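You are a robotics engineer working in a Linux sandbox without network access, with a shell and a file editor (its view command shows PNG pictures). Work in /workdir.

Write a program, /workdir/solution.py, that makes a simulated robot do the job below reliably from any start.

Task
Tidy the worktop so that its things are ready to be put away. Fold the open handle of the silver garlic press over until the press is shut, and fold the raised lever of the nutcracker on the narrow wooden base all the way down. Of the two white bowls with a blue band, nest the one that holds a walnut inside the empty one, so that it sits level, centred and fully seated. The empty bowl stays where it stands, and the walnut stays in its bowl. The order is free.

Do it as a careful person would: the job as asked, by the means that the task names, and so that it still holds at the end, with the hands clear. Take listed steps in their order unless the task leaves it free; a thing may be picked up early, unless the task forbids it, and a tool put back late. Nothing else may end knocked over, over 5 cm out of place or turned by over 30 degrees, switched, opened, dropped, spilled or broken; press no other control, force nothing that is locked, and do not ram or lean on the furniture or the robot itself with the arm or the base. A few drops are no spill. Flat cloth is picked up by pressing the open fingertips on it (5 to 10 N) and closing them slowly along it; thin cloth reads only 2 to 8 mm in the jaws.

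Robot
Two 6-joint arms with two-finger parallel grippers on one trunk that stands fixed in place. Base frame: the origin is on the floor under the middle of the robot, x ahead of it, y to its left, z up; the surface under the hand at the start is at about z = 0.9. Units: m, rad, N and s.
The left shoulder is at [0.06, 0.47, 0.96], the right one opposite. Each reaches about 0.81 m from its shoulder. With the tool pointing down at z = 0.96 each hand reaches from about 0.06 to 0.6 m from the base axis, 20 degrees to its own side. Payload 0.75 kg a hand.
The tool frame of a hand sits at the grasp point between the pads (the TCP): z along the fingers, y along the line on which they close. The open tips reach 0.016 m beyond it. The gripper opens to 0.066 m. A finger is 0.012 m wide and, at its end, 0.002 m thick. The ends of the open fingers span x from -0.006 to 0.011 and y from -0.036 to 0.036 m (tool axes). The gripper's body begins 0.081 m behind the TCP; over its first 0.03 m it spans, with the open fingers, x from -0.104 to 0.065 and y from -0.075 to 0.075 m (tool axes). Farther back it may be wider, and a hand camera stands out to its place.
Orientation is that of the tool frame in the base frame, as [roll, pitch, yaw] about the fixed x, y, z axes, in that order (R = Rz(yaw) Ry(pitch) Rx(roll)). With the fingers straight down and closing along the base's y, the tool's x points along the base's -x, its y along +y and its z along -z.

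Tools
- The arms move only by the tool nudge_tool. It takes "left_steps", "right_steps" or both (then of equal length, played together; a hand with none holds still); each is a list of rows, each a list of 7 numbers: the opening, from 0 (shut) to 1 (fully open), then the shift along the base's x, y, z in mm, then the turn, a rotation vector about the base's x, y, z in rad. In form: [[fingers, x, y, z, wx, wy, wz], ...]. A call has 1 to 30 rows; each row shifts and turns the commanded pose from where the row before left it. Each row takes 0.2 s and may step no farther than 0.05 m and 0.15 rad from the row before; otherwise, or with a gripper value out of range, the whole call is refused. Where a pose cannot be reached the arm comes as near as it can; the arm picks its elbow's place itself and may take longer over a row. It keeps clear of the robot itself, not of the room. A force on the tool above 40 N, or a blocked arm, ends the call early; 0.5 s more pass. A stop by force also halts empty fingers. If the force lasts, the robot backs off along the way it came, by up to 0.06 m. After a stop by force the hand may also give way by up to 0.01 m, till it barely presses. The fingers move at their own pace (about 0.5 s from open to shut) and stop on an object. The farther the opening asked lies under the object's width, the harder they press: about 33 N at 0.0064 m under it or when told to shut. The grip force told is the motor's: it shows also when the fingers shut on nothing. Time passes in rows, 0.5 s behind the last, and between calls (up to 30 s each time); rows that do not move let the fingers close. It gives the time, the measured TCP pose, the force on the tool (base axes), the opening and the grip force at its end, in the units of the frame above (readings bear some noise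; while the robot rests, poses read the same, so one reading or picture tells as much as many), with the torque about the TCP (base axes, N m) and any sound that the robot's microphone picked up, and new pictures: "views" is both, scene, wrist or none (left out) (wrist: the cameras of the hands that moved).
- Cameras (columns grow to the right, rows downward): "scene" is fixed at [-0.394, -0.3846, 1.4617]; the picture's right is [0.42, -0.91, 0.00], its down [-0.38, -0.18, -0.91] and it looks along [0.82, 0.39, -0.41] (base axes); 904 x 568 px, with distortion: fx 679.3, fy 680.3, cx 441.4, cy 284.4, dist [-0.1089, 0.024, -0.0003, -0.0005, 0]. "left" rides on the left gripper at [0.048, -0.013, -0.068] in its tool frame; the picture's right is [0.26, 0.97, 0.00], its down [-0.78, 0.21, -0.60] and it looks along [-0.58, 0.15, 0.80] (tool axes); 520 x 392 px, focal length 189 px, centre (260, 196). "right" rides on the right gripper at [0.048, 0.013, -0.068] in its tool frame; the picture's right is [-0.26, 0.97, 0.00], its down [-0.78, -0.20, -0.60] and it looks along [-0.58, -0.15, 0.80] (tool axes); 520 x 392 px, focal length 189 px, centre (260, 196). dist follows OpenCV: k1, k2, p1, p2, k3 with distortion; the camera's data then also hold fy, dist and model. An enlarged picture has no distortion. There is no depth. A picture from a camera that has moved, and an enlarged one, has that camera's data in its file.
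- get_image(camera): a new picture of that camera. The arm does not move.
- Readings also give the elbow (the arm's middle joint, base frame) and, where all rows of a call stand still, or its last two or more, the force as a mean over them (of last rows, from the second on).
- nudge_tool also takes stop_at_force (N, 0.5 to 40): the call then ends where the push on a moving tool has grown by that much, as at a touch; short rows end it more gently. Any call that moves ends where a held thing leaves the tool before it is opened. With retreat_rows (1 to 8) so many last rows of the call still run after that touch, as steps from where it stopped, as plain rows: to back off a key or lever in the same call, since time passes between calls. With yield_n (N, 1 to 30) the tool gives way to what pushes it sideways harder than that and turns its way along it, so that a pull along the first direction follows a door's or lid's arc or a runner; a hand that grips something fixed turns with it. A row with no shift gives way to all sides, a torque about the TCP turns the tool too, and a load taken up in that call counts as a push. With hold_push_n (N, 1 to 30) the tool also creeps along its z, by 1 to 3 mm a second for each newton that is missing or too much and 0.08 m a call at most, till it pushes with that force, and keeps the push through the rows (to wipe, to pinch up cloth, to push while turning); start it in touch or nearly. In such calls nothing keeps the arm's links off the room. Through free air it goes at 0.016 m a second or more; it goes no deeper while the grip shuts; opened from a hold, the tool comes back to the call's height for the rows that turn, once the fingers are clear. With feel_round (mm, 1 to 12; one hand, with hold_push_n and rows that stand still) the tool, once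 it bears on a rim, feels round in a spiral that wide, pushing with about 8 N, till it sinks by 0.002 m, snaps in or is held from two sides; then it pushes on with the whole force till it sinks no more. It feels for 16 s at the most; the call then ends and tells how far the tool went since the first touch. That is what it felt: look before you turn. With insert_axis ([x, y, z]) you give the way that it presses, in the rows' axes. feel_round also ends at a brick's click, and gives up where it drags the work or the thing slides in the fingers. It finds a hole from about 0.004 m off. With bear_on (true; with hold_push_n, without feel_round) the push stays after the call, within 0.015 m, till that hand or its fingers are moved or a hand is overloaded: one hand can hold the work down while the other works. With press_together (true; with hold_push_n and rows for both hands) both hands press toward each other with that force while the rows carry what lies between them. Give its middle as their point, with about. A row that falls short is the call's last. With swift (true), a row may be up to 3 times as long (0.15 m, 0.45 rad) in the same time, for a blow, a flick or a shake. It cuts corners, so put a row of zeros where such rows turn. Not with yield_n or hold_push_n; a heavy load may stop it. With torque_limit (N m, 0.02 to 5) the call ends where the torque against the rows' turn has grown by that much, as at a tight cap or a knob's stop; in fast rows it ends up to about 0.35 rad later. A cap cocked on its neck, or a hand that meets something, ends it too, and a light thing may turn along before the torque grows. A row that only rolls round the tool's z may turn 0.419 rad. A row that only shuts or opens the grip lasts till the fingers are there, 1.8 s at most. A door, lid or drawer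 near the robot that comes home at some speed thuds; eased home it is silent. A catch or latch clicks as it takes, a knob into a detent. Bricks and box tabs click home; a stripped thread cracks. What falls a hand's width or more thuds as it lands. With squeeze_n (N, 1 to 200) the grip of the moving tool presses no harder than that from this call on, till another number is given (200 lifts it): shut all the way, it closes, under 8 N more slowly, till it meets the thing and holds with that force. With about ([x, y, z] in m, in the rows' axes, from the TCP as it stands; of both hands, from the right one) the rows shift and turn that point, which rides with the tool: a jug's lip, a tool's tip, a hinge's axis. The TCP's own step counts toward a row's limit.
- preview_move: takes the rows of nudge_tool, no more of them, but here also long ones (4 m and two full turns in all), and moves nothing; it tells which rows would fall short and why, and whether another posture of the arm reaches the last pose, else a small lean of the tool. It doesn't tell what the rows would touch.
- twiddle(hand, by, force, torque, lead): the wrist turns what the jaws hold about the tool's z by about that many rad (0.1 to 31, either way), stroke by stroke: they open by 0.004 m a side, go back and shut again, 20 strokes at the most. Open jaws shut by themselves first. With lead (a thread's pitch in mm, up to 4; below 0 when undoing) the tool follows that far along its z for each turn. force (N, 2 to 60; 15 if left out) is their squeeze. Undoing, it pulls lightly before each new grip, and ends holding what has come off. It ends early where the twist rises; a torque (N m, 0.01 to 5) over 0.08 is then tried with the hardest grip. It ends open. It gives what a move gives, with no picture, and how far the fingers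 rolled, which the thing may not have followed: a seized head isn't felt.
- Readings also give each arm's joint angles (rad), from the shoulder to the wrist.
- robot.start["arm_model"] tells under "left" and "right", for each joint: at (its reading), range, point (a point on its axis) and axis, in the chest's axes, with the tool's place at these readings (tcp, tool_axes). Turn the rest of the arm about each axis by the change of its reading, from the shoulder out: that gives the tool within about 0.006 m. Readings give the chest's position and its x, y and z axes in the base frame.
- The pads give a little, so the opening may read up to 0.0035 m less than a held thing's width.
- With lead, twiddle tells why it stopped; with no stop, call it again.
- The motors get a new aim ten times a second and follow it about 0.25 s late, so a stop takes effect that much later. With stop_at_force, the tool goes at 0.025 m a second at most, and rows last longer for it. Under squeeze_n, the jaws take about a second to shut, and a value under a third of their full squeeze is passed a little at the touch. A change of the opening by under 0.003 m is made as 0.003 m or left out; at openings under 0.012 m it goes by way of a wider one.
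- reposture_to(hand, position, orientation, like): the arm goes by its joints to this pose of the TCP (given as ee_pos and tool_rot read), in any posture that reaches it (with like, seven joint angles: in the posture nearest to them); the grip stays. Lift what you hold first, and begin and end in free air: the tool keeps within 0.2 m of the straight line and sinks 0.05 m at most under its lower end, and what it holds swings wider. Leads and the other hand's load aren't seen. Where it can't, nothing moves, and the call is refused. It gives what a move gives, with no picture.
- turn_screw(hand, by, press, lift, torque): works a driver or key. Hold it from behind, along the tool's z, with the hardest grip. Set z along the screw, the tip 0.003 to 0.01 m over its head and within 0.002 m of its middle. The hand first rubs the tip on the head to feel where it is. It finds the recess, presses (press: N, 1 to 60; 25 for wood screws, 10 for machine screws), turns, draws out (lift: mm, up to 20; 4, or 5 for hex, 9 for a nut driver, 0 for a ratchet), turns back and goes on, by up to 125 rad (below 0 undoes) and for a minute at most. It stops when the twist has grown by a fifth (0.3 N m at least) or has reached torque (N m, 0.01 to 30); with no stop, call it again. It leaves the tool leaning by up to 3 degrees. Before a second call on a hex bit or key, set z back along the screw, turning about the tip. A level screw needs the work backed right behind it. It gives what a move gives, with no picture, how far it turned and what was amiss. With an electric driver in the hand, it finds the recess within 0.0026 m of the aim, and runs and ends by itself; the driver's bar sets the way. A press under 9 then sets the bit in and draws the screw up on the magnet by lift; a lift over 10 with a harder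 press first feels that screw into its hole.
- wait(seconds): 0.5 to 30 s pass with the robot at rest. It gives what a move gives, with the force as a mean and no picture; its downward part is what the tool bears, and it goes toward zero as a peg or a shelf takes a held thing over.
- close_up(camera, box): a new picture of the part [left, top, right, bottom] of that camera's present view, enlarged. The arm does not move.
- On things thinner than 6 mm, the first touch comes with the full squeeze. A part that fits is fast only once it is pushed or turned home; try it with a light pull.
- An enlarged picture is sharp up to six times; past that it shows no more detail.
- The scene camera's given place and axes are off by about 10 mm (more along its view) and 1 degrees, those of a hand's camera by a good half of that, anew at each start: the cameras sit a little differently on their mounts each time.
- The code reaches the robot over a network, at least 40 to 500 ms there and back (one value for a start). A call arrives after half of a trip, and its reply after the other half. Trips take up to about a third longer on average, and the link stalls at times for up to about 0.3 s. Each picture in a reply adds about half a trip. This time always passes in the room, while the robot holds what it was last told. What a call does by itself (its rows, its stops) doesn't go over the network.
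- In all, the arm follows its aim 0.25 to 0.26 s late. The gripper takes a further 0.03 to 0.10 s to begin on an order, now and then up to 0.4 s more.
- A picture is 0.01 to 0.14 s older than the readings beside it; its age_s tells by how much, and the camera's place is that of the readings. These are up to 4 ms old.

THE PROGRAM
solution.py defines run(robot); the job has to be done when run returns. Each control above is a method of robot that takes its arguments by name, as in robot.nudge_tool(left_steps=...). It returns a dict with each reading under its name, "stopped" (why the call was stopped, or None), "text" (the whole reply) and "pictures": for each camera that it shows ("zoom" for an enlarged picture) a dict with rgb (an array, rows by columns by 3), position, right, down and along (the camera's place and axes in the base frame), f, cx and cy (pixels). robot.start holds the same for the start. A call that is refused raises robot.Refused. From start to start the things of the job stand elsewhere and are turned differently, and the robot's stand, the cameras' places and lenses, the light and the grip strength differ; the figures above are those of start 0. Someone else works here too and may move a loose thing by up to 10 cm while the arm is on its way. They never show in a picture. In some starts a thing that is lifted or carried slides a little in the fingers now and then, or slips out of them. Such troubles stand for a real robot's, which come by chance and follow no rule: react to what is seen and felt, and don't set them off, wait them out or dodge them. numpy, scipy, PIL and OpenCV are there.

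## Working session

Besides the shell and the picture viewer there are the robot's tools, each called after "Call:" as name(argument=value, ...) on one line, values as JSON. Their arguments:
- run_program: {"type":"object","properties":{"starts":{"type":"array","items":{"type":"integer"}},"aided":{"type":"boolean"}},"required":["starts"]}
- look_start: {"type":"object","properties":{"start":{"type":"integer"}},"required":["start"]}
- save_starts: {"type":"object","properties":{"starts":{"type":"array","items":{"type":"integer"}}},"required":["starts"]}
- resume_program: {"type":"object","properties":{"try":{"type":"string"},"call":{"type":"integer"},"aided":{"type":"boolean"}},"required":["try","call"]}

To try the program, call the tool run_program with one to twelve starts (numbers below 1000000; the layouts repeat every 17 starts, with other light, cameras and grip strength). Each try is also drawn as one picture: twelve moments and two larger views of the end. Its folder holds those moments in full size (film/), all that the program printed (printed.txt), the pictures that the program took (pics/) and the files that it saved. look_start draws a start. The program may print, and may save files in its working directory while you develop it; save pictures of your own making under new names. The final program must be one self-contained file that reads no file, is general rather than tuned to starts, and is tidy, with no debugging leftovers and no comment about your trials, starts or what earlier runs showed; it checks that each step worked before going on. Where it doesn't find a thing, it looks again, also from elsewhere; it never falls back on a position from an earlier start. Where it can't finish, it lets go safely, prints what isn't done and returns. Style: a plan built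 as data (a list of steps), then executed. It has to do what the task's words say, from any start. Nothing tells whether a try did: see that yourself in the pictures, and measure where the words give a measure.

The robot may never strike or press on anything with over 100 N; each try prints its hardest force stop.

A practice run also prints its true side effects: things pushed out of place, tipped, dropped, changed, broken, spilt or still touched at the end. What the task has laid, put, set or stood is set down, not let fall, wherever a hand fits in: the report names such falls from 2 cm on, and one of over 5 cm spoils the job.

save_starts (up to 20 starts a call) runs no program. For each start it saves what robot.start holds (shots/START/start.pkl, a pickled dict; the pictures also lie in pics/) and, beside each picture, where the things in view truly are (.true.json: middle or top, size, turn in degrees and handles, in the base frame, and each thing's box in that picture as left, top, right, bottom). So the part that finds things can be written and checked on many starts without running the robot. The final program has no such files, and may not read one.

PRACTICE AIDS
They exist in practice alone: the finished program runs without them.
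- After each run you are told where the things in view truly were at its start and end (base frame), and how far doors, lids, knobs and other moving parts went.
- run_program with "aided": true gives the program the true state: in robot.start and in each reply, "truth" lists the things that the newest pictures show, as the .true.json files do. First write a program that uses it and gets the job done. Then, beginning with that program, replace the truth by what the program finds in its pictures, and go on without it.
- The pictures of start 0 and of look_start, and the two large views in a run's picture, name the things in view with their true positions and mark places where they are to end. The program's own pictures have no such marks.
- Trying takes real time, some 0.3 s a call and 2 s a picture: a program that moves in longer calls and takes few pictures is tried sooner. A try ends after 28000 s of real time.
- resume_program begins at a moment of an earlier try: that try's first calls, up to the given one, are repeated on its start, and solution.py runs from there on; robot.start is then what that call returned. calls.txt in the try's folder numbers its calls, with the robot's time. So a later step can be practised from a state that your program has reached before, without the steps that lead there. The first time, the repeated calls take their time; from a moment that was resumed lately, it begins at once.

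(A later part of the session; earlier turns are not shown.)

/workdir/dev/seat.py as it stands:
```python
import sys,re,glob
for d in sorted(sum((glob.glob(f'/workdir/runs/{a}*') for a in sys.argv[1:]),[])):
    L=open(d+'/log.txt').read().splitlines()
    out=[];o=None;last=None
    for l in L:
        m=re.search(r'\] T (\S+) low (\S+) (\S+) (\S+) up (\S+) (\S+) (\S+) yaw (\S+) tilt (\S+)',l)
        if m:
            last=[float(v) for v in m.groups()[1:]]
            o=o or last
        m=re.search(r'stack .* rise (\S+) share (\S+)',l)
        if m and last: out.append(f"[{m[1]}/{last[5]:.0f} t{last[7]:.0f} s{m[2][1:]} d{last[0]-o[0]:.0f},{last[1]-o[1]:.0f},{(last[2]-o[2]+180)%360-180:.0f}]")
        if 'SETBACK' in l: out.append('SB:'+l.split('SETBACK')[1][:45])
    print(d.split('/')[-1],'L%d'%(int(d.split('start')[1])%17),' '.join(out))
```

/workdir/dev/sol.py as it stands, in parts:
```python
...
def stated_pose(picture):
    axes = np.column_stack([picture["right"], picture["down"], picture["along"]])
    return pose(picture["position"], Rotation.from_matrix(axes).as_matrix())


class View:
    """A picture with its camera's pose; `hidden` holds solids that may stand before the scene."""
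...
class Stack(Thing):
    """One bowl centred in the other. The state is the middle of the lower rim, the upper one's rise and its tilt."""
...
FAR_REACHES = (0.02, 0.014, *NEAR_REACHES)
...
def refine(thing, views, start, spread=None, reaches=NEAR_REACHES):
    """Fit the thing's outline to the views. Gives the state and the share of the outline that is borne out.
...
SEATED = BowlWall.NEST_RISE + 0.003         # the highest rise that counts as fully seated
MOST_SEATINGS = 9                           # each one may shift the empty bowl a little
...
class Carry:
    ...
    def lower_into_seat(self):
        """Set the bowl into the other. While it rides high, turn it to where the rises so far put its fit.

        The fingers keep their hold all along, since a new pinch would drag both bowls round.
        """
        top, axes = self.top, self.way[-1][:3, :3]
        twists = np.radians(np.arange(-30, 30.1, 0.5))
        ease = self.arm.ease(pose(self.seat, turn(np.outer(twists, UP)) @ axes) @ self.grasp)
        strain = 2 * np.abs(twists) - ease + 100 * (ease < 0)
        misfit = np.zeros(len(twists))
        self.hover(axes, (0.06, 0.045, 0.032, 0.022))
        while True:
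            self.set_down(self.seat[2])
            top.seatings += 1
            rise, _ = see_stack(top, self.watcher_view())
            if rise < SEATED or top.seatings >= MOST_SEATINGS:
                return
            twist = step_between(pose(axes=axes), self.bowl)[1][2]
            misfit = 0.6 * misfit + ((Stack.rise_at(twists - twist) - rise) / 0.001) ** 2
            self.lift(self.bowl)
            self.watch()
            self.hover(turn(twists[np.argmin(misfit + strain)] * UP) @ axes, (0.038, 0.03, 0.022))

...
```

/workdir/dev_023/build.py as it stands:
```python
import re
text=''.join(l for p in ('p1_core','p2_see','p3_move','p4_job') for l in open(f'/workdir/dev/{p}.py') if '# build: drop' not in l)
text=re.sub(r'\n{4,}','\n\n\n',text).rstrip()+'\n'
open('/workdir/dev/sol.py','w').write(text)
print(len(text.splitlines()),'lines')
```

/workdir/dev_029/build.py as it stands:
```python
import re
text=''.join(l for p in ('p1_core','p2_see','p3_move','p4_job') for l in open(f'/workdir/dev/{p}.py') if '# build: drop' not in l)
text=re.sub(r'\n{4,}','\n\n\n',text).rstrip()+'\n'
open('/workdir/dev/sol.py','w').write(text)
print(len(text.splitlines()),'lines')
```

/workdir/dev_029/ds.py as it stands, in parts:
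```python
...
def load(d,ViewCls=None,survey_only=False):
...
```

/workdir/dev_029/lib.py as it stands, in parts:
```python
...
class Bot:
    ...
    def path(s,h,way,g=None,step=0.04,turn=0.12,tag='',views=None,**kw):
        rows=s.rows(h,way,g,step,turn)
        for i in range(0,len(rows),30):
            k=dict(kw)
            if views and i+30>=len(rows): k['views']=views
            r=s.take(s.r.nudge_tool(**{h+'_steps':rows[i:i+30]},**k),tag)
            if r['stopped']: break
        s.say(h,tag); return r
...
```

Call:
run_program(starts=[516], aided=true)

```text
start 516: the program ran to its end; ended at 341 s after 192 calls; force stops 0; side effects: none; picture: runs/039_start516/film.png
truly, at the start (base frame, m): garlic press handle middle [0.44, 0.155, 0.966], turned to 150.0 degrees (shut 0.0, open 150.0); nutcracker lever middle [0.658, -0.149, 1.105], turned to -79.9 degrees (shut -80.0, open 7.0); bowl middle [0.377, -0.084, 0.935], turned -90.0 degrees; garlic press middle [0.44, 0.3, 0.914], turned -90.0 degrees; sponge middle [0.48, -0.68, 0.916]; coffee mill crank middle [0.66, -0.352, 1.103], turned to 0.0 degrees (shut 0.0, open 360.0); kitchen scale tare button middle [0.614, -0.595, 0.919], slid to -0.0 (shut 0.0, open 0.002)
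truly, at the end (base frame, m): garlic press handle middle [0.439, 0.286, 0.931], turned to -0.0 degrees (shut 0.0, open 150.0); nutcracker lever middle [0.539, -0.149, 0.945], turned to 7.0 degrees (shut -80.0, open 7.0); bowl middle [0.594, 0.133, 0.954], turned -100.0 degrees; garlic press middle [0.439, 0.3, 0.914], turned -89.0 degrees; sponge middle [0.48, -0.68, 0.916]; coffee mill crank middle [0.66, -0.352, 1.103], turned to 0.0 degrees (shut 0.0, open 360.0); kitchen scale tare button middle [0.614, -0.595, 0.919], slid to -0.0 (shut 0.0, open 0.002)
truly, parts that move: garlic press handle turns from 0 (shut) to 150 (open) degrees: 150 at the start, -0 to 150 on the way, -0 at the end; nutcracker lever turns from -80 (shut) to 7 (open) degrees: -79.9 at the start, -79.9 to 7 on the way, 7 at the end; coffee mill crank turns from 0 (shut) to 360 (open) degrees: 0 at the start, 0 to 0 on the way, 0 at the end; kitchen scale tare button slides from 0 (shut) to 2 (open) mm: -0 at the start, -0 to -0 on the way, -0 at the end; top linen drawer slides from 0 (shut) to 400 (open) mm: 0 at the start, 0 to 0 on the way, 0 at the end; coffee mill drawer slides from 0 (shut) to 75 (open) mm: 0 at the start, 0 to 0 on the way, 0 at the end; pepper mill top turns from 0 (shut) to 360 (open) degrees: -0 at the start, -0 to -0 on the way, -0 at the end; salt mill top turns from 0 (shut) to 360 (open) degrees: -0 at the start, -0 to -0 on the way, -0 at the end
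```

```bash
cd /workdir && cp final_v2.py solution.py; python3 dev/seat.py 039; grep -E "\] (T set_down|T lower_into_seat>set_down|twist|stack|SETBACK|width)" runs/039*/log.txt | sed -E 's/^\[[0-9]+s #([0-9]+)\]/\1/; s/lower_into_seat>//; s/ T / /; s/set_down>nudge//' | cut -c1-80 | grep -B3 -A1 stack | head -60
```

```text
039_start516 L6 [29.0/28 t3 s.95 d1,-3,0] [20.4/20 t2 s.97 d-4,-5,4] [18.7/19 t1 s.96 d-4,-5,3]
159  low 599 135 167 up 0 -1 28 yaw -87 tilt 3
160  low 598 134 167 up 1 0 28 yaw -86 tilt 3
161  low 599 135 167 up 0 -1 28 yaw -86 tilt 3
162 stack [0.593 0.149 0.97 ] rise 29.0 share 0.95 [ 0.468 -3.077]
162 twist [  0.19 -13.5 ]
--
180  low 594 133 170 up 0 -1 20 yaw -100 tilt 2
181  low 594 133 170 up 0 -1 19 yaw -100 tilt 2
182  low 594 133 171 up 0 -1 20 yaw -100 tilt 2
183 stack [0.589 0.149 0.969] rise 20.4 share 0.97 [-0.936 -1.066]
191 stack [0.59  0.144 0.969] rise 18.7 share 0.96 [-0.915 -0.795]
```

```bash
cd /workdir && cat > dev/d20.py <<'E'
import sys,pickle,json; sys.path.insert(0,'/workdir/dev')
from p4_job import *
from PIL import Image
np.set_printoptions(precision=3,suppress=True)
D=[e for e in pickle.load(open('runs/039_start516/dump.pkl','rb')) if e[0]=='watch']
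v=D[-1][2]; C=v.camera@np.linalg.inv(stated_pose(v.picture))
st=np.array([.593,.149,.97,.024,0,0])
for n in (193,213,236,257,280,300,321,341):
    p=json.load(open(f'runs/038_start516/pics/{n}_right.json')); p=dict(v.picture,**{k:p[k] for k in('position','right','down','along') if k in p}); p['rgb']=np.array(Image.open(f'runs/038_start516/pics/{n}_right.png').convert('RGB'))
    w=View(p,C@stated_pose(p),v.hidden)
    s,sh=max((refine(Stack(),[w],np.r_[st[:3],r,0,0],None,FAR_REACHES[2:]) for r in(.019,.024,.029)),key=lambda f:f[1]); st=s
    print(n,s[:3],'rise %.1f'%(s[3]*1000),np.degrees(s[4:]),'%.2f'%sh)
E
python3 dev/d20.py
```

```text
193 [0.594 0.149 0.969] rise 29.8 [ 0.299 -4.248] 0.93
213 [0.59  0.15  0.969] rise 21.3 [-0.843 -0.432] 0.98
236 [0.589 0.15  0.968] rise 21.8 [-1.312 -1.674] 0.97
257 [0.589 0.148 0.969] rise 23.0 [-0.26  -1.404] 0.98
280 [0.586 0.145 0.969] rise 21.6 [ 0.049 -2.012] 0.97
300 [0.584 0.142 0.969] rise 21.0 [-0.734 -0.764] 0.97
321 [0.583 0.145 0.968] rise 21.0 [-0.797 -0.842] 0.97
341 [0.582 0.144 0.969] rise 20.9 [-0.931 -0.431] 0.97
```

```bash
cd /workdir && python3 - <<'E'
s=open('dev/p4_job.py').read()
def rep(a,b):
    global s
    assert s.count(a)==1,a
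    s=s.replace(a,b)
rep('''        The fingers keep their hold all along, since a new pinch would drag both bowls round.
''','''        The fingers keep their hold all along, since a new pinch would drag both bowls round.
        A held bowl may stay a little above its seat, so each setting down allows for slightly more of that.
''')
rep("        misfit = np.zeros(len(twists))\n","        misfit, allowance = np.zeros(len(twists)), 0.0\n")
rep('''            if rise < SEATED or top.seatings >= MOST_SEATINGS:
                return
''','''            if rise < SEATED + allowance or top.seatings >= MOST_SEATINGS:
                return
            allowance += 0.0007
''')
open('dev/p4_job.py','w').write(s)
E
python3 dev/build.py && cp dev/sol.py solution.py && cp solution.py final_v3.py && awk 'length>120{print FNR}' solution.py; diff final_v2.py solution.py; python3 -c "import solution; print('ok', [n%17 for n in (856,859,860,861,862,863,864,865,866,867,868,870)])"
```

```text
1563 lines
1425a1426
>         A held bowl may stay a little above its seat, so each setting down allows for slightly more of that.
1431c1432
<         misfit = np.zeros(len(twists))
---
>         misfit, allowance = np.zeros(len(twists)), 0.0
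1437c1438
<             if rise < SEATED or top.seatings >= MOST_SEATINGS:
---
>             if rise < SEATED + allowance or top.seatings >= MOST_SEATINGS:
1438a1440
>             allowance += 0.0007
ok [6, 9, 10, 11, 12, 13, 14, 15, 16, 0, 1, 3]
```

Call:
run_program(starts=[856,859,860,861,862,863,864,865,866,867,868,870])

```text
start 856: the program ran to its end; ended at 470 s after 227 calls; force stops 0; side effects: none; picture: runs/040_start856/film.png
truly, at the start (base frame, m): garlic press handle middle [0.44, 0.155, 0.966], turned to 150.0 degrees (shut 0.0, open 150.0); nutcracker lever middle [0.658, -0.149, 1.105], turned to -79.9 degrees (shut -80.0, open 7.0); bowl middle [0.377, -0.084, 0.935], turned -90.0 degrees; garlic press middle [0.44, 0.3, 0.914], turned -90.0 degrees; sponge middle [0.48, -0.68, 0.916]; coffee mill crank middle [0.66, -0.352, 1.103], turned to 0.0 degrees (shut 0.0, open 360.0)
truly, at the end (base frame, m): garlic press handle middle [0.442, 0.287, 0.931], turned to -0.0 degrees (shut 0.0, open 150.0); nutcracker lever middle [0.539, -0.149, 0.945], turned to 7.0 degrees (shut -80.0, open 7.0); bowl middle [0.593, 0.129, 0.953], turned -104.0 degrees; garlic press middle [0.443, 0.3, 0.914], turned -93.0 degrees; sponge middle [0.48, -0.68, 0.916]; coffee mill crank middle [0.66, -0.352, 1.103], turned to 0.0 degrees (shut 0.0, open 360.0); kitchen scale tare button middle [0.614, -0.595, 0.919], slid to -0.0 (shut 0.0, open 0.002)
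truly, parts that move: garlic press handle turns from 0 (shut) to 150 (open) degrees: 150 at the start, -0 to 150 on the way, -0 at the end; nutcracker lever turns from -80 (shut) to 7 (open) degrees: -79.9 at the start, -79.9 to 7 on the way, 7 at the end; coffee mill crank turns from 0 (shut) to 360 (open) degrees: 0 at the start, 0 to 0 on the way, 0 at the end; top linen drawer slides from 0 (shut) to 400 (open) mm: 0 at the start, 0 to 0 on the way, 0 at the end; kitchen scale tare button slides from 0 (shut) to 2 (open) mm: -0 at the start, -0 to -0 on the way, -0 at the end; coffee mill drawer slides from 0 (shut) to 75 (open) mm: 0 at the start, 0 to 0 on the way, 0 at the end; pepper mill top turns from 0 (shut) to 360 (open) degrees: -0 at the start, -0 to -0 on the way, -0 at the end; salt mill top turns from 0 (shut) to 360 (open) degrees: -0 at the start, -0 to -0 on the way, -0 at the end

start 859: the program ran to its end; ended at 396 s after 226 calls; force stops 0; side effects: none; picture: runs/040_start859/film.png
truly, at the start (base frame, m): garlic press handle middle [0.372, 0.134, 0.966], turned to 150.0 degrees (shut 0.0, open 150.0); nutcracker lever middle [0.59, -0.17, 1.105], turned to -79.9 degrees (shut -80.0, open 7.0); bowl middle [0.309, -0.105, 0.935], turned -90.0 degrees; coffee mill crank middle [0.61, -0.402, 1.103], turned to 0.0 degrees (shut 0.0, open 360.0); garlic press middle [0.372, 0.279, 0.914], turned -90.0 degrees; sponge middle [0.43, -0.73, 0.916]; kitchen scale tare button middle [0.564, -0.645, 0.919], slid to -0.0 (shut 0.0, open 0.002); walnut middle [0.308, -0.116, 0.918], turned -91.0 degrees; coffee mill middle [0.68, -0.39, 0.99], turned -80.0 degrees; coffee mill drawer middle [0.67, -0.392, 0.929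], slid to 0.0 (shut 0.0, open 0.075); lever nutcracker middle [0.512, -0.17, 0.936], turned -90.0 degrees; kitchen scale middle [0.65, -0.59, 0.909], turned -90.0 degrees
truly, at the end (base frame, m): garlic press handle middle [0.374, 0.266, 0.931], turned to -0.0 degrees (shut 0.0, open 150.0); nutcracker lever middle [0.471, -0.17, 0.945], turned to 7.0 degrees (shut -80.0, open 7.0); bowl middle [0.651, 0.069, 0.955], turned -105.0 degrees; coffee mill crank middle [0.61, -0.402, 1.103], turned to 0.0 degrees (shut 0.0, open 360.0); garlic press middle [0.375, 0.28, 0.914], turned -92.0 degrees; sponge middle [0.43, -0.73, 0.916]; kitchen scale tare button middle [0.564, -0.645, 0.919], slid to -0.0 (shut 0.0, open 0.002); coffee mill middle [0.68, -0.39, 0.99], turned -80.0 degrees; coffee mill drawer middle [0.67, -0.392, 0.929], slid to 0.0 (shut 0.0, open 0.075); lever nutcracker middle [0.512, -0.17, 0.936], turned -90.0 degrees; kitchen scale middle [0.65, -0.59, 0.909], turned -90.0 degrees; orange half middle [0.597, 0.722, 0.931], turned -50.0 degrees
truly, parts that move: garlic press handle turns from 0 (shut) to 150 (open) degrees: 150 at the start, -0 to 150 on the way, -0 at the end; nutcracker lever turns from -80 (shut) to 7 (open) degrees: -79.9 at the start, -79.9 to 7 on the way, 7 at the end; coffee mill crank turns from 0 (shut) to 360 (open) degrees: 0 at the start, 0 to 0 on the way, 0 at the end; kitchen scale tare button slides from 0 (shut) to 2 (open) mm: -0 at the start, -0 to -0 on the way, -0 at the end; coffee mill drawer slides from 0 (shut) to 75 (open) mm: 0 at the start, 0 to 0 on the way, 0 at the end; top linen drawer slides from 0 (shut) to 400 (open) mm: 0 at the start, 0 to 0 on the way, 0 at the end; pepper mill top turns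 from 0 (shut) to 360 (open) degrees: -0 at the start, -0 to -0 on the way, -0 at the end

start 860: the program ran to its end; ended at 376 s after 200 calls; force stops 0; side effects: none; picture: runs/040_start860/film.png
truly, at the start (base frame, m): garlic press handle middle [0.49, -0.006, 0.966], turned to 150.0 degrees (shut 0.0, open 150.0); nutcracker lever middle [0.708, -0.31, 1.105], turned to -79.9 degrees (shut -80.0, open 7.0); bowl middle [0.427, -0.245, 0.935], turned -90.0 degrees; walnut middle [0.426, -0.256, 0.918], turned -91.0 degrees; coffee mill crank middle [0.71, -0.502, 1.103], turned to 0.0 degrees (shut 0.0, open 360.0); lever nutcracker middle [0.63, -0.31, 0.936], turned -90.0 degrees
truly, at the end (base frame, m): garlic press handle middle [0.488, 0.125, 0.931], turned to -0.0 degrees (shut 0.0, open 150.0); nutcracker lever middle [0.589, -0.31, 0.945], turned to 7.0 degrees (shut -80.0, open 7.0); bowl middle [0.568, -0.057, 0.953], turned -95.0 degrees; coffee mill crank middle [0.71, -0.502, 1.103], turned to 0.0 degrees (shut 0.0, open 360.0); lever nutcracker middle [0.63, -0.31, 0.936], turned -90.0 degrees
truly, parts that move: garlic press handle turns from 0 (shut) to 150 (open) degrees: 150 at the start, -0 to 150 on the way, -0 at the end; nutcracker lever turns from -80 (shut) to 7 (open) degrees: -79.9 at the start, -79.9 to 7 on the way, 7 at the end; coffee mill crank turns from 0 (shut) to 360 (open) degrees: 0 at the start, 0 to 0 on the way, 0 at the end; top linen drawer slides from 0 (shut) to 400 (open) mm: 0 at the start, 0 to 0 on the way, 0 at the end; coffee mill drawer slides from 0 (shut) to 75 (open) mm: 0 at the start, 0 to 0 on the way, 0 at the end; pepper mill top turns from 0 (shut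) to 360 (open) degrees: -0 at the start, -0 to -0 on the way, -0 at the end; salt mill top turns from 0 (shut) to 360 (open) degrees: -0 at the start, -0 to -0 on the way, -0 at the end; middle linen drawer slides from 0 (shut) to 400 (open) mm: 0 at the start, 0 to 0 on the way, 0 at the end

start 861: the program ran to its end; ended at 414 s after 207 calls; force stops 0; side effects: none; picture: runs/040_start861/film.png
truly, at the start (base frame, m): garlic press handle middle [0.39, -0.007, 0.966], turned to 150.0 degrees (shut 0.0, open 150.0); nutcracker lever middle [0.608, -0.311, 1.105], turned to -79.9 degrees (shut -80.0, open 7.0); bowl middle [0.327, -0.246, 0.935], turned -90.0 degrees; coffee mill crank middle [0.61, -0.502, 1.103], turned to 0.0 degrees (shut 0.0, open 360.0); walnut middle [0.326, -0.257, 0.918], turned -91.0 degrees; lever nutcracker middle [0.53, -0.311, 0.936], turned -90.0 degrees; orange half middle [0.615, 0.581, 0.931], turned -50.0 degrees; coffee mill middle [0.68, -0.49, 0.99], turned -80.0 degrees; small beech board middle [0.615, 0.629, 0.906], turned -87.0 degrees; garlic press middle [0.39, 0.138, 0.914], turned -90.0 degrees; coffee mill drawer middle [0.67, -0.492, 0.929], slid to 0.0 (shut 0.0, open 0.075); orange half middle [0.615, 0.677, 0.931], turned -90.0 degrees
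truly, at the end (base frame, m): garlic press handle middle [0.391, 0.124, 0.931], turned to -0.0 degrees (shut 0.0, open 150.0); nutcracker lever middle [0.489, -0.311, 0.945], turned to 7.0 degrees (shut -80.0, open 7.0); bowl middle [0.619, -0.101, 0.953], turned -73.0 degrees; coffee mill crank middle [0.61, -0.502, 1.103], turned to 0.0 degrees (shut 0.0, open 360.0); lever nutcracker middle [0.53, -0.311, 0.936], turned -90.0 degrees; coffee mill middle [0.68, -0.49, 0.99], turned -80.0 degrees; coffee mill drawer middle [0.67, -0.492, 0.929], slid to 0.0 (shut 0.0, open 0.075); garlic press middle [0.39, 0.138, 0.914], turned -89.0 degrees; kitchen scale tare button middle [0.564, -0.745, 0.919], slid to -0.0 (shut 0.0, open 0.002)
truly, parts that move: garlic press handle turns from 0 (shut) to 150 (open) degrees: 150 at the start, -0 to 150 on the way, -0 at the end; nutcracker lever turns from -80 (shut) to 7 (open) degrees: -79.9 at the start, -79.9 to 7 on the way, 7 at the end; coffee mill crank turns from 0 (shut) to 360 (open) degrees: 0 at the start, 0 to 0 on the way, 0 at the end; coffee mill drawer slides from 0 (shut) to 75 (open) mm: 0 at the start, 0 to 0 on the way, 0 at the end; pepper mill top turns from 0 (shut) to 360 (open) degrees: -0 at the start, -0 to -0 on the way, -0 at the end; kitchen scale tare button slides from 0 (shut) to 2 (open) mm: -0 at the start, -0 to -0 on the way, -0 at the end

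start 862: the program ran to its end; ended at 424 s after 208 calls; force stops 0; side effects: none; picture: runs/040_start862/film.png
truly, at the start (base frame, m): garlic press handle middle [0.39, 0.086, 0.966], turned to 150.0 degrees (shut 0.0, open 150.0); nutcracker lever middle [0.608, -0.218, 1.105], turned to -79.9 degrees (shut -80.0, open 7.0); bowl middle [0.327, -0.153, 0.935], turned -90.0 degrees; coffee mill crank middle [0.61, -0.402, 1.103], turned to 0.0 degrees (shut 0.0, open 360.0); garlic press middle [0.39, 0.231, 0.914], turned -90.0 degrees; sponge middle [0.43, -0.73, 0.916]; walnut middle [0.326, -0.164, 0.918], turned -91.0 degrees; kitchen scale tare button middle [0.564, -0.645, 0.919], slid to -0.0 (shut 0.0, open 0.002); lever nutcracker middle [0.53, -0.218, 0.936], turned -90.0 degrees; coffee mill middle [0.68, -0.39, 0.99], turned -80.0 degrees; coffee mill drawer middle [0.67, -0.392, 0.929], slid to 0.0 (shut 0.0, open 0.075); orange half middle [0.615, 0.674, 0.931], turned -50.0 degrees; kitchen scale middle [0.65, -0.59, 0.909], turned -90.0 degrees
truly, at the end (base frame, m): garlic press handle middle [0.391, 0.218, 0.931], turned to -0.0 degrees (shut 0.0, open 150.0); nutcracker lever middle [0.489, -0.218, 0.945], turned to 7.0 degrees (shut -80.0, open 7.0); bowl middle [0.573, 0.14, 0.953], turned -76.0 degrees; coffee mill crank middle [0.61, -0.402, 1.103], turned to 0.0 degrees (shut 0.0, open 360.0); garlic press middle [0.391, 0.231, 0.914], turned -90.0 degrees; sponge middle [0.43, -0.73, 0.916]; kitchen scale tare button middle [0.564, -0.645, 0.919], slid to -0.0 (shut 0.0, open 0.002); lever nutcracker middle [0.53, -0.218, 0.936], turned -90.0 degrees; coffee mill middle [0.68, -0.39, 0.99],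 turned -80.0 degrees; coffee mill drawer middle [0.67, -0.392, 0.929], slid to 0.0 (shut 0.0, open 0.075); kitchen scale middle [0.65, -0.59, 0.909], turned -90.0 degrees
truly, parts that move: garlic press handle turns from 0 (shut) to 150 (open) degrees: 150 at the start, -0 to 150 on the way, -0 at the end; nutcracker lever turns from -80 (shut) to 7 (open) degrees: -79.9 at the start, -79.9 to 7 on the way, 7 at the end; coffee mill crank turns from 0 (shut) to 360 (open) degrees: 0 at the start, 0 to 0 on the way, 0 at the end; kitchen scale tare button slides from 0 (shut) to 2 (open) mm: -0 at the start, -0 to -0 on the way, -0 at the end; coffee mill drawer slides from 0 (shut) to 75 (open) mm: 0 at the start, 0 to 0 on the way, 0 at the end; top linen drawer slides from 0 (shut) to 400 (open) mm: 0 at the start, 0 to 0 on the way, 0 at the end; pepper mill top turns from 0 (shut) to 360 (open) degrees: -0 at the start, -0 to -0 on the way, -0 at the end

start 863: the program ran to its end; ended at 369 s after 188 calls; force stops 0; side effects: none; picture: runs/040_start863/film.png
truly, at the start (base frame, m): garlic press handle middle [0.39, 0.075, 0.966], turned to 150.0 degrees (shut 0.0, open 150.0); nutcracker lever middle [0.608, -0.229, 1.105], turned to -79.9 degrees (shut -80.0, open 7.0); bowl middle [0.327, -0.164, 0.935], turned -90.0 degrees; coffee mill crank middle [0.61, -0.402, 1.103], turned to 0.0 degrees (shut 0.0, open 360.0); garlic press middle [0.39, 0.22, 0.914], turned -90.0 degrees; sponge middle [0.43, -0.73, 0.916]; walnut middle [0.326, -0.175, 0.918], turned -91.0 degrees; kitchen scale tare button middle [0.564, -0.645, 0.919], slid to -0.0 (shut 0.0, open 0.002); lever nutcracker middle [0.53, -0.229, 0.936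], turned -90.0 degrees; orange half middle [0.615, 0.663, 0.931], turned -50.0 degrees; coffee mill middle [0.68, -0.39, 0.99], turned -80.0 degrees; coffee mill drawer middle [0.67, -0.392, 0.929], slid to 0.0 (shut 0.0, open 0.075); kitchen scale middle [0.65, -0.59, 0.909], turned -90.0 degrees
truly, at the end (base frame, m): garlic press handle middle [0.39, 0.207, 0.931], turned to -0.0 degrees (shut 0.0, open 150.0); nutcracker lever middle [0.489, -0.229, 0.945], turned to 7.0 degrees (shut -80.0, open 7.0); bowl middle [0.527, 0.016, 0.954], turned -101.0 degrees; coffee mill crank middle [0.61, -0.402, 1.103], turned to 0.0 degrees (shut 0.0, open 360.0); garlic press middle [0.39, 0.22, 0.914], turned -90.0 degrees; sponge middle [0.43, -0.73, 0.916]; kitchen scale tare button middle [0.564, -0.645, 0.919], slid to -0.0 (shut 0.0, open 0.002); lever nutcracker middle [0.53, -0.229, 0.936], turned -90.0 degrees; coffee mill middle [0.68, -0.39, 0.99], turned -80.0 degrees; coffee mill drawer middle [0.67, -0.392, 0.929], slid to 0.0 (shut 0.0, open 0.075); kitchen scale middle [0.65, -0.59, 0.909], turned -90.0 degrees
truly, parts that move: garlic press handle turns from 0 (shut) to 150 (open) degrees: 150 at the start, -0 to 150 on the way, -0 at the end; nutcracker lever turns from -80 (shut) to 7 (open) degrees: -79.9 at the start, -79.9 to 7 on the way, 7 at the end; coffee mill crank turns from 0 (shut) to 360 (open) degrees: 0 at the start, 0 to 0 on the way, 0 at the end; kitchen scale tare button slides from 0 (shut) to 2 (open) mm: -0 at the start, -0 to -0 on the way, -0 at the end; coffee mill drawer slides from 0 (shut) to 75 (open) mm: 0 at the start, 0 to 0 on the way, 0 at the end; top linen drawer slides from 0 (shut) to 400 (open) mm: 0 at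 the start, 0 to 0 on the way, 0 at the end; pepper mill top turns from 0 (shut) to 360 (open) degrees: -0 at the start, -0 to -0 on the way, -0 at the end

start 864: the program ran to its end; ended at 376 s after 187 calls; force stops 0; side effects: none; picture: runs/040_start864/film.png
truly, at the start (base frame, m): garlic press handle middle [0.421, 0.084, 0.966], turned to 150.0 degrees (shut 0.0, open 150.0); nutcracker lever middle [0.639, -0.22, 1.105], turned to -79.9 degrees (shut -80.0, open 7.0); bowl middle [0.358, -0.155, 0.935], turned -90.0 degrees; coffee mill crank middle [0.66, -0.452, 1.103], turned to 0.0 degrees (shut 0.0, open 360.0); garlic press middle [0.421, 0.229, 0.914], turned -90.0 degrees; walnut middle [0.357, -0.166, 0.918], turned -91.0 degrees; sponge middle [0.48, -0.78, 0.916]; lever nutcracker middle [0.561, -0.22, 0.936], turned -90.0 degrees
truly, at the end (base frame, m): garlic press handle middle [0.417, 0.215, 0.931], turned to -0.0 degrees (shut 0.0, open 150.0); nutcracker lever middle [0.52, -0.22, 0.945], turned to 7.0 degrees (shut -80.0, open 7.0); bowl middle [0.606, 0.147, 0.953], turned -75.0 degrees; coffee mill crank middle [0.66, -0.452, 1.103], turned to 0.0 degrees (shut 0.0, open 360.0); garlic press middle [0.416, 0.229, 0.914], turned -85.0 degrees; sponge middle [0.48, -0.78, 0.916]; lever nutcracker middle [0.561, -0.22, 0.936], turned -90.0 degrees
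truly, parts that move: garlic press handle turns from 0 (shut) to 150 (open) degrees: 150 at the start, -0 to 150 on the way, -0 at the end; nutcracker lever turns from -80 (shut) to 7 (open) degrees: -79.9 at the start, -79.9 to 7 on the way, 7 at the end; coffee mill crank turns from 0 (shut) to 360 (open) degrees: 0 at the start, 0 to 0 on the way, 0 at the end; top linen drawer slides from 0 (shut) to 400 (open) mm: 0 at the start, 0 to 0 on the way, 0 at the end; coffee mill drawer slides from 0 (shut) to 75 (open) mm: 0 at the start, 0 to 0 on the way, 0 at the end; pepper mill top turns from 0 (shut) to 360 (open) degrees: -0 at the start, -0 to -0 on the way, -0 at the end

start 865: the program ran to its end; ended at 425 s after 208 calls; force stops 0; side effects: none; picture: runs/040_start865/film.png
truly, at the start (base frame, m): garlic press handle middle [0.44, 0.084, 0.966], turned to 150.0 degrees (shut 0.0, open 150.0); nutcracker lever middle [0.658, -0.22, 1.105], turned to -79.9 degrees (shut -80.0, open 7.0); bowl middle [0.377, -0.155, 0.935], turned -90.0 degrees; coffee mill crank middle [0.66, -0.402, 1.103], turned to 0.0 degrees (shut 0.0, open 360.0); garlic press middle [0.44, 0.229, 0.914], turned -90.0 degrees; sponge middle [0.48, -0.73, 0.916]; walnut middle [0.376, -0.166, 0.918], turned -91.0 degrees; kitchen scale tare button middle [0.614, -0.645, 0.919], slid to -0.0 (shut 0.0, open 0.002)
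truly, at the end (base frame, m): garlic press handle middle [0.44, 0.215, 0.931], turned to -0.0 degrees (shut 0.0, open 150.0); nutcracker lever middle [0.539, -0.22, 0.945], turned to 7.0 degrees (shut -80.0, open 7.0); bowl middle [0.566, 0.033, 0.953], turned -97.0 degrees; coffee mill crank middle [0.66, -0.402, 1.103], turned to 0.0 degrees (shut 0.0, open 360.0); garlic press middle [0.44, 0.229, 0.914], turned -89.0 degrees; sponge middle [0.48, -0.73, 0.916]; kitchen scale tare button middle [0.614, -0.645, 0.919], slid to -0.0 (shut 0.0, open 0.002)
truly, parts that move: garlic press handle turns from 0 (shut) to 150 (open) degrees: 150 at the start, -0 to 150 on the way, -0 at the end; nutcracker lever turns from -80 (shut) to 7 (open) degrees: -79.9 at the start, -79.9 to 7 on the way, 7 at the end; coffee mill crank turns from 0 (shut) to 360 (open) degrees: 0 at the start, 0 to 0 on the way, 0 at the end; kitchen scale tare button slides from 0 (shut) to 2 (open) mm: -0 at the start, -0 to -0 on the way, -0 at the end; top linen drawer slides from 0 (shut) to 400 (open) mm: 0 at the start, 0 to 0 on the way, 0 at the end; coffee mill drawer slides from 0 (shut) to 75 (open) mm: 0 at the start, 0 to 0 on the way, 0 at the end; pepper mill top turns from 0 (shut) to 360 (open) degrees: -0 at the start, -0 to -0 on the way, -0 at the end; salt mill top turns from 0 (shut) to 360 (open) degrees: -0 at the start, -0 to -0 on the way, -0 at the end

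start 866: the program ran to its end; ended at 392 s after 181 calls; force stops 0; side effects: none; picture: runs/040_start866/film.png
truly, at the start (base frame, m): garlic press handle middle [0.39, 0.135, 0.966], turned to 150.0 degrees (shut 0.0, open 150.0); nutcracker lever middle [0.608, -0.169, 1.105], turned to -79.9 degrees (shut -80.0, open 7.0); bowl middle [0.327, -0.104, 0.935], turned -90.0 degrees; garlic press middle [0.39, 0.28, 0.914], turned -90.0 degrees; coffee mill crank middle [0.61, -0.352, 1.103], turned to 0.0 degrees (shut 0.0, open 360.0); sponge middle [0.43, -0.68, 0.916]; kitchen scale tare button middle [0.564, -0.595, 0.919], slid to -0.0 (shut 0.0, open 0.002); washing-up liquid bottle flip cap middle [0.629, -0.74, 1.107], turned to -0.0 degrees (shut 0.0, open 140.0); kitchen scale middle [0.65, -0.54, 0.909], turned -90.0 degrees; coffee mill middle [0.68, -0.34, 0.99], turned -80.0 degrees
truly, at the end (base frame, m): garlic press handle middle [0.393, 0.267, 0.931], turned to -0.0 degrees (shut 0.0, open 150.0); nutcracker lever middle [0.489, -0.169, 0.945], turned to 7.0 degrees (shut -80.0, open 7.0); bowl middle [0.685, 0.094, 0.953], turned -94.0 degrees; coffee mill crank middle [0.61, -0.352, 1.103], turned to 0.0 degrees (shut 0.0, open 360.0); garlic press middle [0.393, 0.281, 0.914], turned -93.0 degrees; sponge middle [0.43, -0.68, 0.916]; kitchen scale tare button middle [0.564, -0.595, 0.919], slid to -0.0 (shut 0.0, open 0.002); washing-up liquid bottle flip cap middle [0.629, -0.74, 1.107], turned to -0.0 degrees (shut 0.0, open 140.0); kitchen scale middle [0.65, -0.54, 0.909], turned -90.0 degrees; coffee mill middle [0.68, -0.34, 0.99], turned -80.0 degrees; lever nutcracker middle [0.53, -0.169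, 0.936], turned -90.0 degrees; coffee mill drawer middle [0.67, -0.342, 0.929], slid to 0.0 (shut 0.0, open 0.075)
truly, parts that move: garlic press handle turns from 0 (shut) to 150 (open) degrees: 150 at the start, -0 to 150 on the way, -0 at the end; nutcracker lever turns from -80 (shut) to 7 (open) degrees: -79.9 at the start, -79.9 to 7 on the way, 7 at the end; coffee mill crank turns from 0 (shut) to 360 (open) degrees: 0 at the start, 0 to 0 on the way, 0 at the end; kitchen scale tare button slides from 0 (shut) to 2 (open) mm: -0 at the start, -0 to -0 on the way, -0 at the end; washing-up liquid bottle flip cap turns from 0 (shut) to 140 (open) degrees: -0 at the start, -0 to -0 on the way, -0 at the end; top linen drawer slides from 0 (shut) to 400 (open) mm: 0 at the start, 0 to 0 on the way, 0 at the end; coffee mill drawer slides from 0 (shut) to 75 (open) mm: 0 at the start, 0 to 0 on the way, 0 at the end; pepper mill top turns from 0 (shut) to 360 (open) degrees: -0 at the start, -0 to -0 on the way, -0 at the end

start 867: the program ran to its end; ended at 332 s after 167 calls; force stops 0; side effects: none; picture: runs/040_start867/film.png
truly, at the start (base frame, m): garlic press handle middle [0.351, -0.066, 0.966], turned to 150.0 degrees (shut 0.0, open 150.0); nutcracker lever middle [0.569, -0.37, 1.105], turned to -79.9 degrees (shut -80.0, open 7.0); bowl middle [0.287, -0.305, 0.935], turned -90.0 degrees; walnut middle [0.286, -0.316, 0.918], turned -91.0 degrees; lever nutcracker middle [0.491, -0.37, 0.936], turned -90.0 degrees; coffee mill crank middle [0.61, -0.602, 1.103], turned to 0.0 degrees (shut 0.0, open 360.0); orange half middle [0.576, 0.522, 0.931], turned -50.0 degrees; small beech board middle [0.576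, 0.57, 0.906], turned -87.0 degrees; orange half middle [0.576, 0.618, 0.931], turned -90.0 degrees; coffee mill middle [0.68, -0.59, 0.99], turned -80.0 degrees
truly, at the end (base frame, m): garlic press handle middle [0.351, 0.065, 0.931], turned to -0.0 degrees (shut 0.0, open 150.0); nutcracker lever middle [0.45, -0.37, 0.945], turned to 7.0 degrees (shut -80.0, open 7.0); bowl middle [0.632, -0.1, 0.954], turned -45.0 degrees; lever nutcracker middle [0.491, -0.37, 0.936], turned -90.0 degrees; coffee mill crank middle [0.61, -0.602, 1.103], turned to 0.0 degrees (shut 0.0, open 360.0); coffee mill middle [0.68, -0.59, 0.99], turned -80.0 degrees; coffee mill drawer middle [0.67, -0.592, 0.929], slid to 0.0 (shut 0.0, open 0.075)
truly, parts that move: garlic press handle turns from 0 (shut) to 150 (open) degrees: 150 at the start, -0 to 150 on the way, -0 at the end; nutcracker lever turns from -80 (shut) to 7 (open) degrees: -79.9 at the start, -79.9 to 7 on the way, 7 at the end; coffee mill crank turns from 0 (shut) to 360 (open) degrees: 0 at the start, 0 to 0 on the way, 0 at the end; citrus press lever turns from -75 (shut) to 8 (open) degrees: -74.9 at the start, -74.9 to -74.9 on the way, -74.9 at the end; coffee mill drawer slides from 0 (shut) to 75 (open) mm: 0 at the start, 0 to 0 on the way, 0 at the end; top linen drawer slides from 0 (shut) to 400 (open) mm: 0 at the start, 0 to 0 on the way, 0 at the end

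start 868: the program ran to its end; ended at 356 s after 183 calls; force stops 0; side effects: none; picture: runs/040_start868/film.png
truly, at the start (base frame, m): garlic press handle middle [0.49, -0.012, 0.966], turned to 150.0 degrees (shut 0.0, open 150.0); nutcracker lever middle [0.708, -0.316, 1.105], turned to -79.9 degrees (shut -80.0, open 7.0); bowl middle [0.427, -0.251, 0.935], turned -90.0 degrees; walnut middle [0.426, -0.262, 0.918], turned -91.0 degrees; coffee mill crank middle [0.71, -0.502, 1.103], turned to 0.0 degrees (shut 0.0, open 360.0); lever nutcracker middle [0.63, -0.316, 0.936], turned -90.0 degrees
truly, at the end (base frame, m): garlic press handle middle [0.491, 0.119, 0.931], turned to -0.0 degrees (shut 0.0, open 150.0); nutcracker lever middle [0.589, -0.316, 0.945], turned to 7.0 degrees (shut -80.0, open 7.0); bowl middle [0.668, -0.144, 0.954], turned -98.0 degrees; coffee mill crank middle [0.71, -0.502, 1.103], turned to 0.0 degrees (shut 0.0, open 360.0); lever nutcracker middle [0.63, -0.316, 0.936], turned -90.0 degrees
truly, parts that move: garlic press handle turns from 0 (shut) to 150 (open) degrees: 150 at the start, -0 to 150 on the way, -0 at the end; nutcracker lever turns from -80 (shut) to 7 (open) degrees: -79.9 at the start, -79.9 to 7 on the way, 7 at the end; coffee mill crank turns from 0 (shut) to 360 (open) degrees: 0 at the start, 0 to 0 on the way, 0 at the end; top linen drawer slides from 0 (shut) to 400 (open) mm: 0 at the start, 0 to 0 on the way, 0 at the end; coffee mill drawer slides from 0 (shut) to 75 (open) mm: 0 at the start, 0 to 0 on the way, 0 at the end; pepper mill top turns from 0 (shut) to 360 (open) degrees: -0 at the start, -0 to -0 on the way, -0 at the end; salt mill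 top turns from 0 (shut) to 360 (open) degrees: -0 at the start, -0 to -0 on the way, -0 at the end; middle linen drawer slides from 0 (shut) to 400 (open) mm: 0 at the start, 0 to 0 on the way, 0 at the end

start 870: the program ran to its end; ended at 360 s after 189 calls; force stops 0; side effects: none; picture: runs/040_start870/film.png
truly, at the start (base frame, m): garlic press handle middle [0.39, 0.0, 0.966], turned to 150.0 degrees (shut 0.0, open 150.0); nutcracker lever middle [0.608, -0.304, 1.105], turned to -79.9 degrees (shut -80.0, open 7.0); bowl middle [0.327, -0.239, 0.935], turned -90.0 degrees; bowl top [0.507, 0.038, 0.904], turned -104.0 degrees; coffee mill crank middle [0.61, -0.502, 1.103], turned to 0.0 degrees (shut 0.0, open 360.0); walnut middle [0.326, -0.25, 0.918], turned -91.0 degrees; lever nutcracker middle [0.53, -0.304, 0.936], turned -90.0 degrees; orange half middle [0.615, 0.588, 0.931], turned -50.0 degrees; coffee mill middle [0.68, -0.49, 0.99], turned -80.0 degrees; garlic press middle [0.39, 0.145, 0.914], turned -90.0 degrees; small beech board middle [0.615, 0.636, 0.906], turned -87.0 degrees; coffee mill drawer middle [0.67, -0.492, 0.929], slid to 0.0 (shut 0.0, open 0.075); orange half middle [0.615, 0.684, 0.931], turned -90.0 degrees
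truly, at the end (base frame, m): garlic press handle middle [0.389, 0.131, 0.931], turned to -0.0 degrees (shut 0.0, open 150.0); nutcracker lever middle [0.489, -0.304, 0.945], turned to 7.0 degrees (shut -80.0, open 7.0); bowl middle [0.511, 0.045, 0.954], turned -105.0 degrees; coffee mill crank middle [0.61, -0.502, 1.103], turned to 0.0 degrees (shut 0.0, open 360.0); lever nutcracker middle [0.53, -0.304, 0.936], turned -90.0 degrees; coffee mill middle [0.68, -0.49, 0.99], turned -80.0 degrees; garlic press middle [0.389, 0.145, 0.914], turned -88.0 degrees; coffee mill drawer middle [0.67, -0.492, 0.929], slid to 0.0 (shut 0.0, open 0.075)
truly, parts that move: garlic press handle turns from 0 (shut) to 150 (open) degrees: 150 at the start, -0 to 150 on the way, -0 at the end; nutcracker lever turns from -80 (shut) to 7 (open) degrees: -79.9 at the start, -79.9 to 7 on the way, 7 at the end; coffee mill crank turns from 0 (shut) to 360 (open) degrees: 0 at the start, 0 to 0 on the way, 0 at the end; coffee mill drawer slides from 0 (shut) to 75 (open) mm: 0 at the start, 0 to 0 on the way, 0 at the end; pepper mill top turns from 0 (shut) to 360 (open) degrees: -0 at the start, -0 to -0 on the way, -0 at the end; citrus press lever turns from -75 (shut) to 8 (open) degrees: -74.9 at the start, -74.9 to -74.9 on the way, -74.9 at the end
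```

```bash
cd /workdir && cmp solution.py final_v3.py && echo same && wc -l solution.py && python3 -c "import ast;ast.parse(open('solution.py').read());print('ok')" && grep -nE "open\(|pickle|imwrite|imread|truth|np\.load|np\.save|\.save\(" solution.py; ls -d runs/040_start* ; ls $(ls -d runs/040_start* | head -1)
```

```text
same
1563 solution.py
ok
runs/040_start856
runs/040_start859
runs/040_start860
runs/040_start861
runs/040_start862
runs/040_start863
runs/040_start864
runs/040_start865
runs/040_start866
runs/040_start867
runs/040_start868
runs/040_start870
calls.txt
film
film.png
pics
printed.txt
solution.py
```

```bash
cd /workdir && for d in runs/040_start*; do echo "== $d"; cat $d/printed.txt; ls $d/pics | grep png | tail -4 | tr '\n' ' '; echo; done
```

```text
== runs/040_start856
239_right.png 241_right.png 252_right.png 261_left.png 
== runs/040_start859
233_right.png 236_right.png 248_right.png 258_left.png 
== runs/040_start860
211_left.png 213_left.png 223_left.png 232_right.png 
== runs/040_start861
216_left.png 218_left.png 229_left.png 239_right.png 
== runs/040_start862
217_right.png 220_right.png 230_right.png 239_left.png 
== runs/040_start863
195_left.png 197_left.png 208_left.png 218_left.png 
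== runs/040_start864
197_right.png 199_right.png 208_right.png 217_left.png 
== runs/040_start865
220_right.png 222_right.png 231_right.png 240_left.png 
== runs/040_start866
185_right.png 200_right.png 210_left.png 212_left.png 
== runs/040_start867
174_left.png 176_left.png 187_left.png 197_right.png 
== runs/040_start868
190_left.png 193_left.png 203_left.png 213_right.png 
== runs/040_start870
196_left.png 198_left.png 210_left.png 220_left.png 
```

```bash
cd /workdir && for d in runs/040_start*; do cmp $d/solution.py solution.py || echo "diff $d"; done; python3 - <<'E'
import glob,os
from PIL import Image, ImageDraw
ds=sorted(glob.glob('runs/040_start*'))
print(sorted(os.listdir(ds[0]+'/film')))
W,H=520,392
m=Image.new('RGB',(W*4,H*3))
for i,d in enumerate(ds):
    ps=sorted(p for p in glob.glob(d+'/pics/*.png'))
    im=Image.open(ps[-1]).convert('RGB').resize((W,H))
    ImageDraw.Draw(im).text((5,5),d.split('start')[1]+' '+os.path.basename(ps[-1]),fill=(255,0,0))
    m.paste(im,((i%4)*W,(i//4)*H))
m.save('/tmp/last_v3.png')
E
```

```text
['00_0s.png', '01_25s.png', '02_88s.png', '03_105s.png', '04_124s.png', '05_148s.png', '06_199s.png', '07_235s.png', '08_277s.png', '09_327s.png', '10_406s.png', '11_470s.png']
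```

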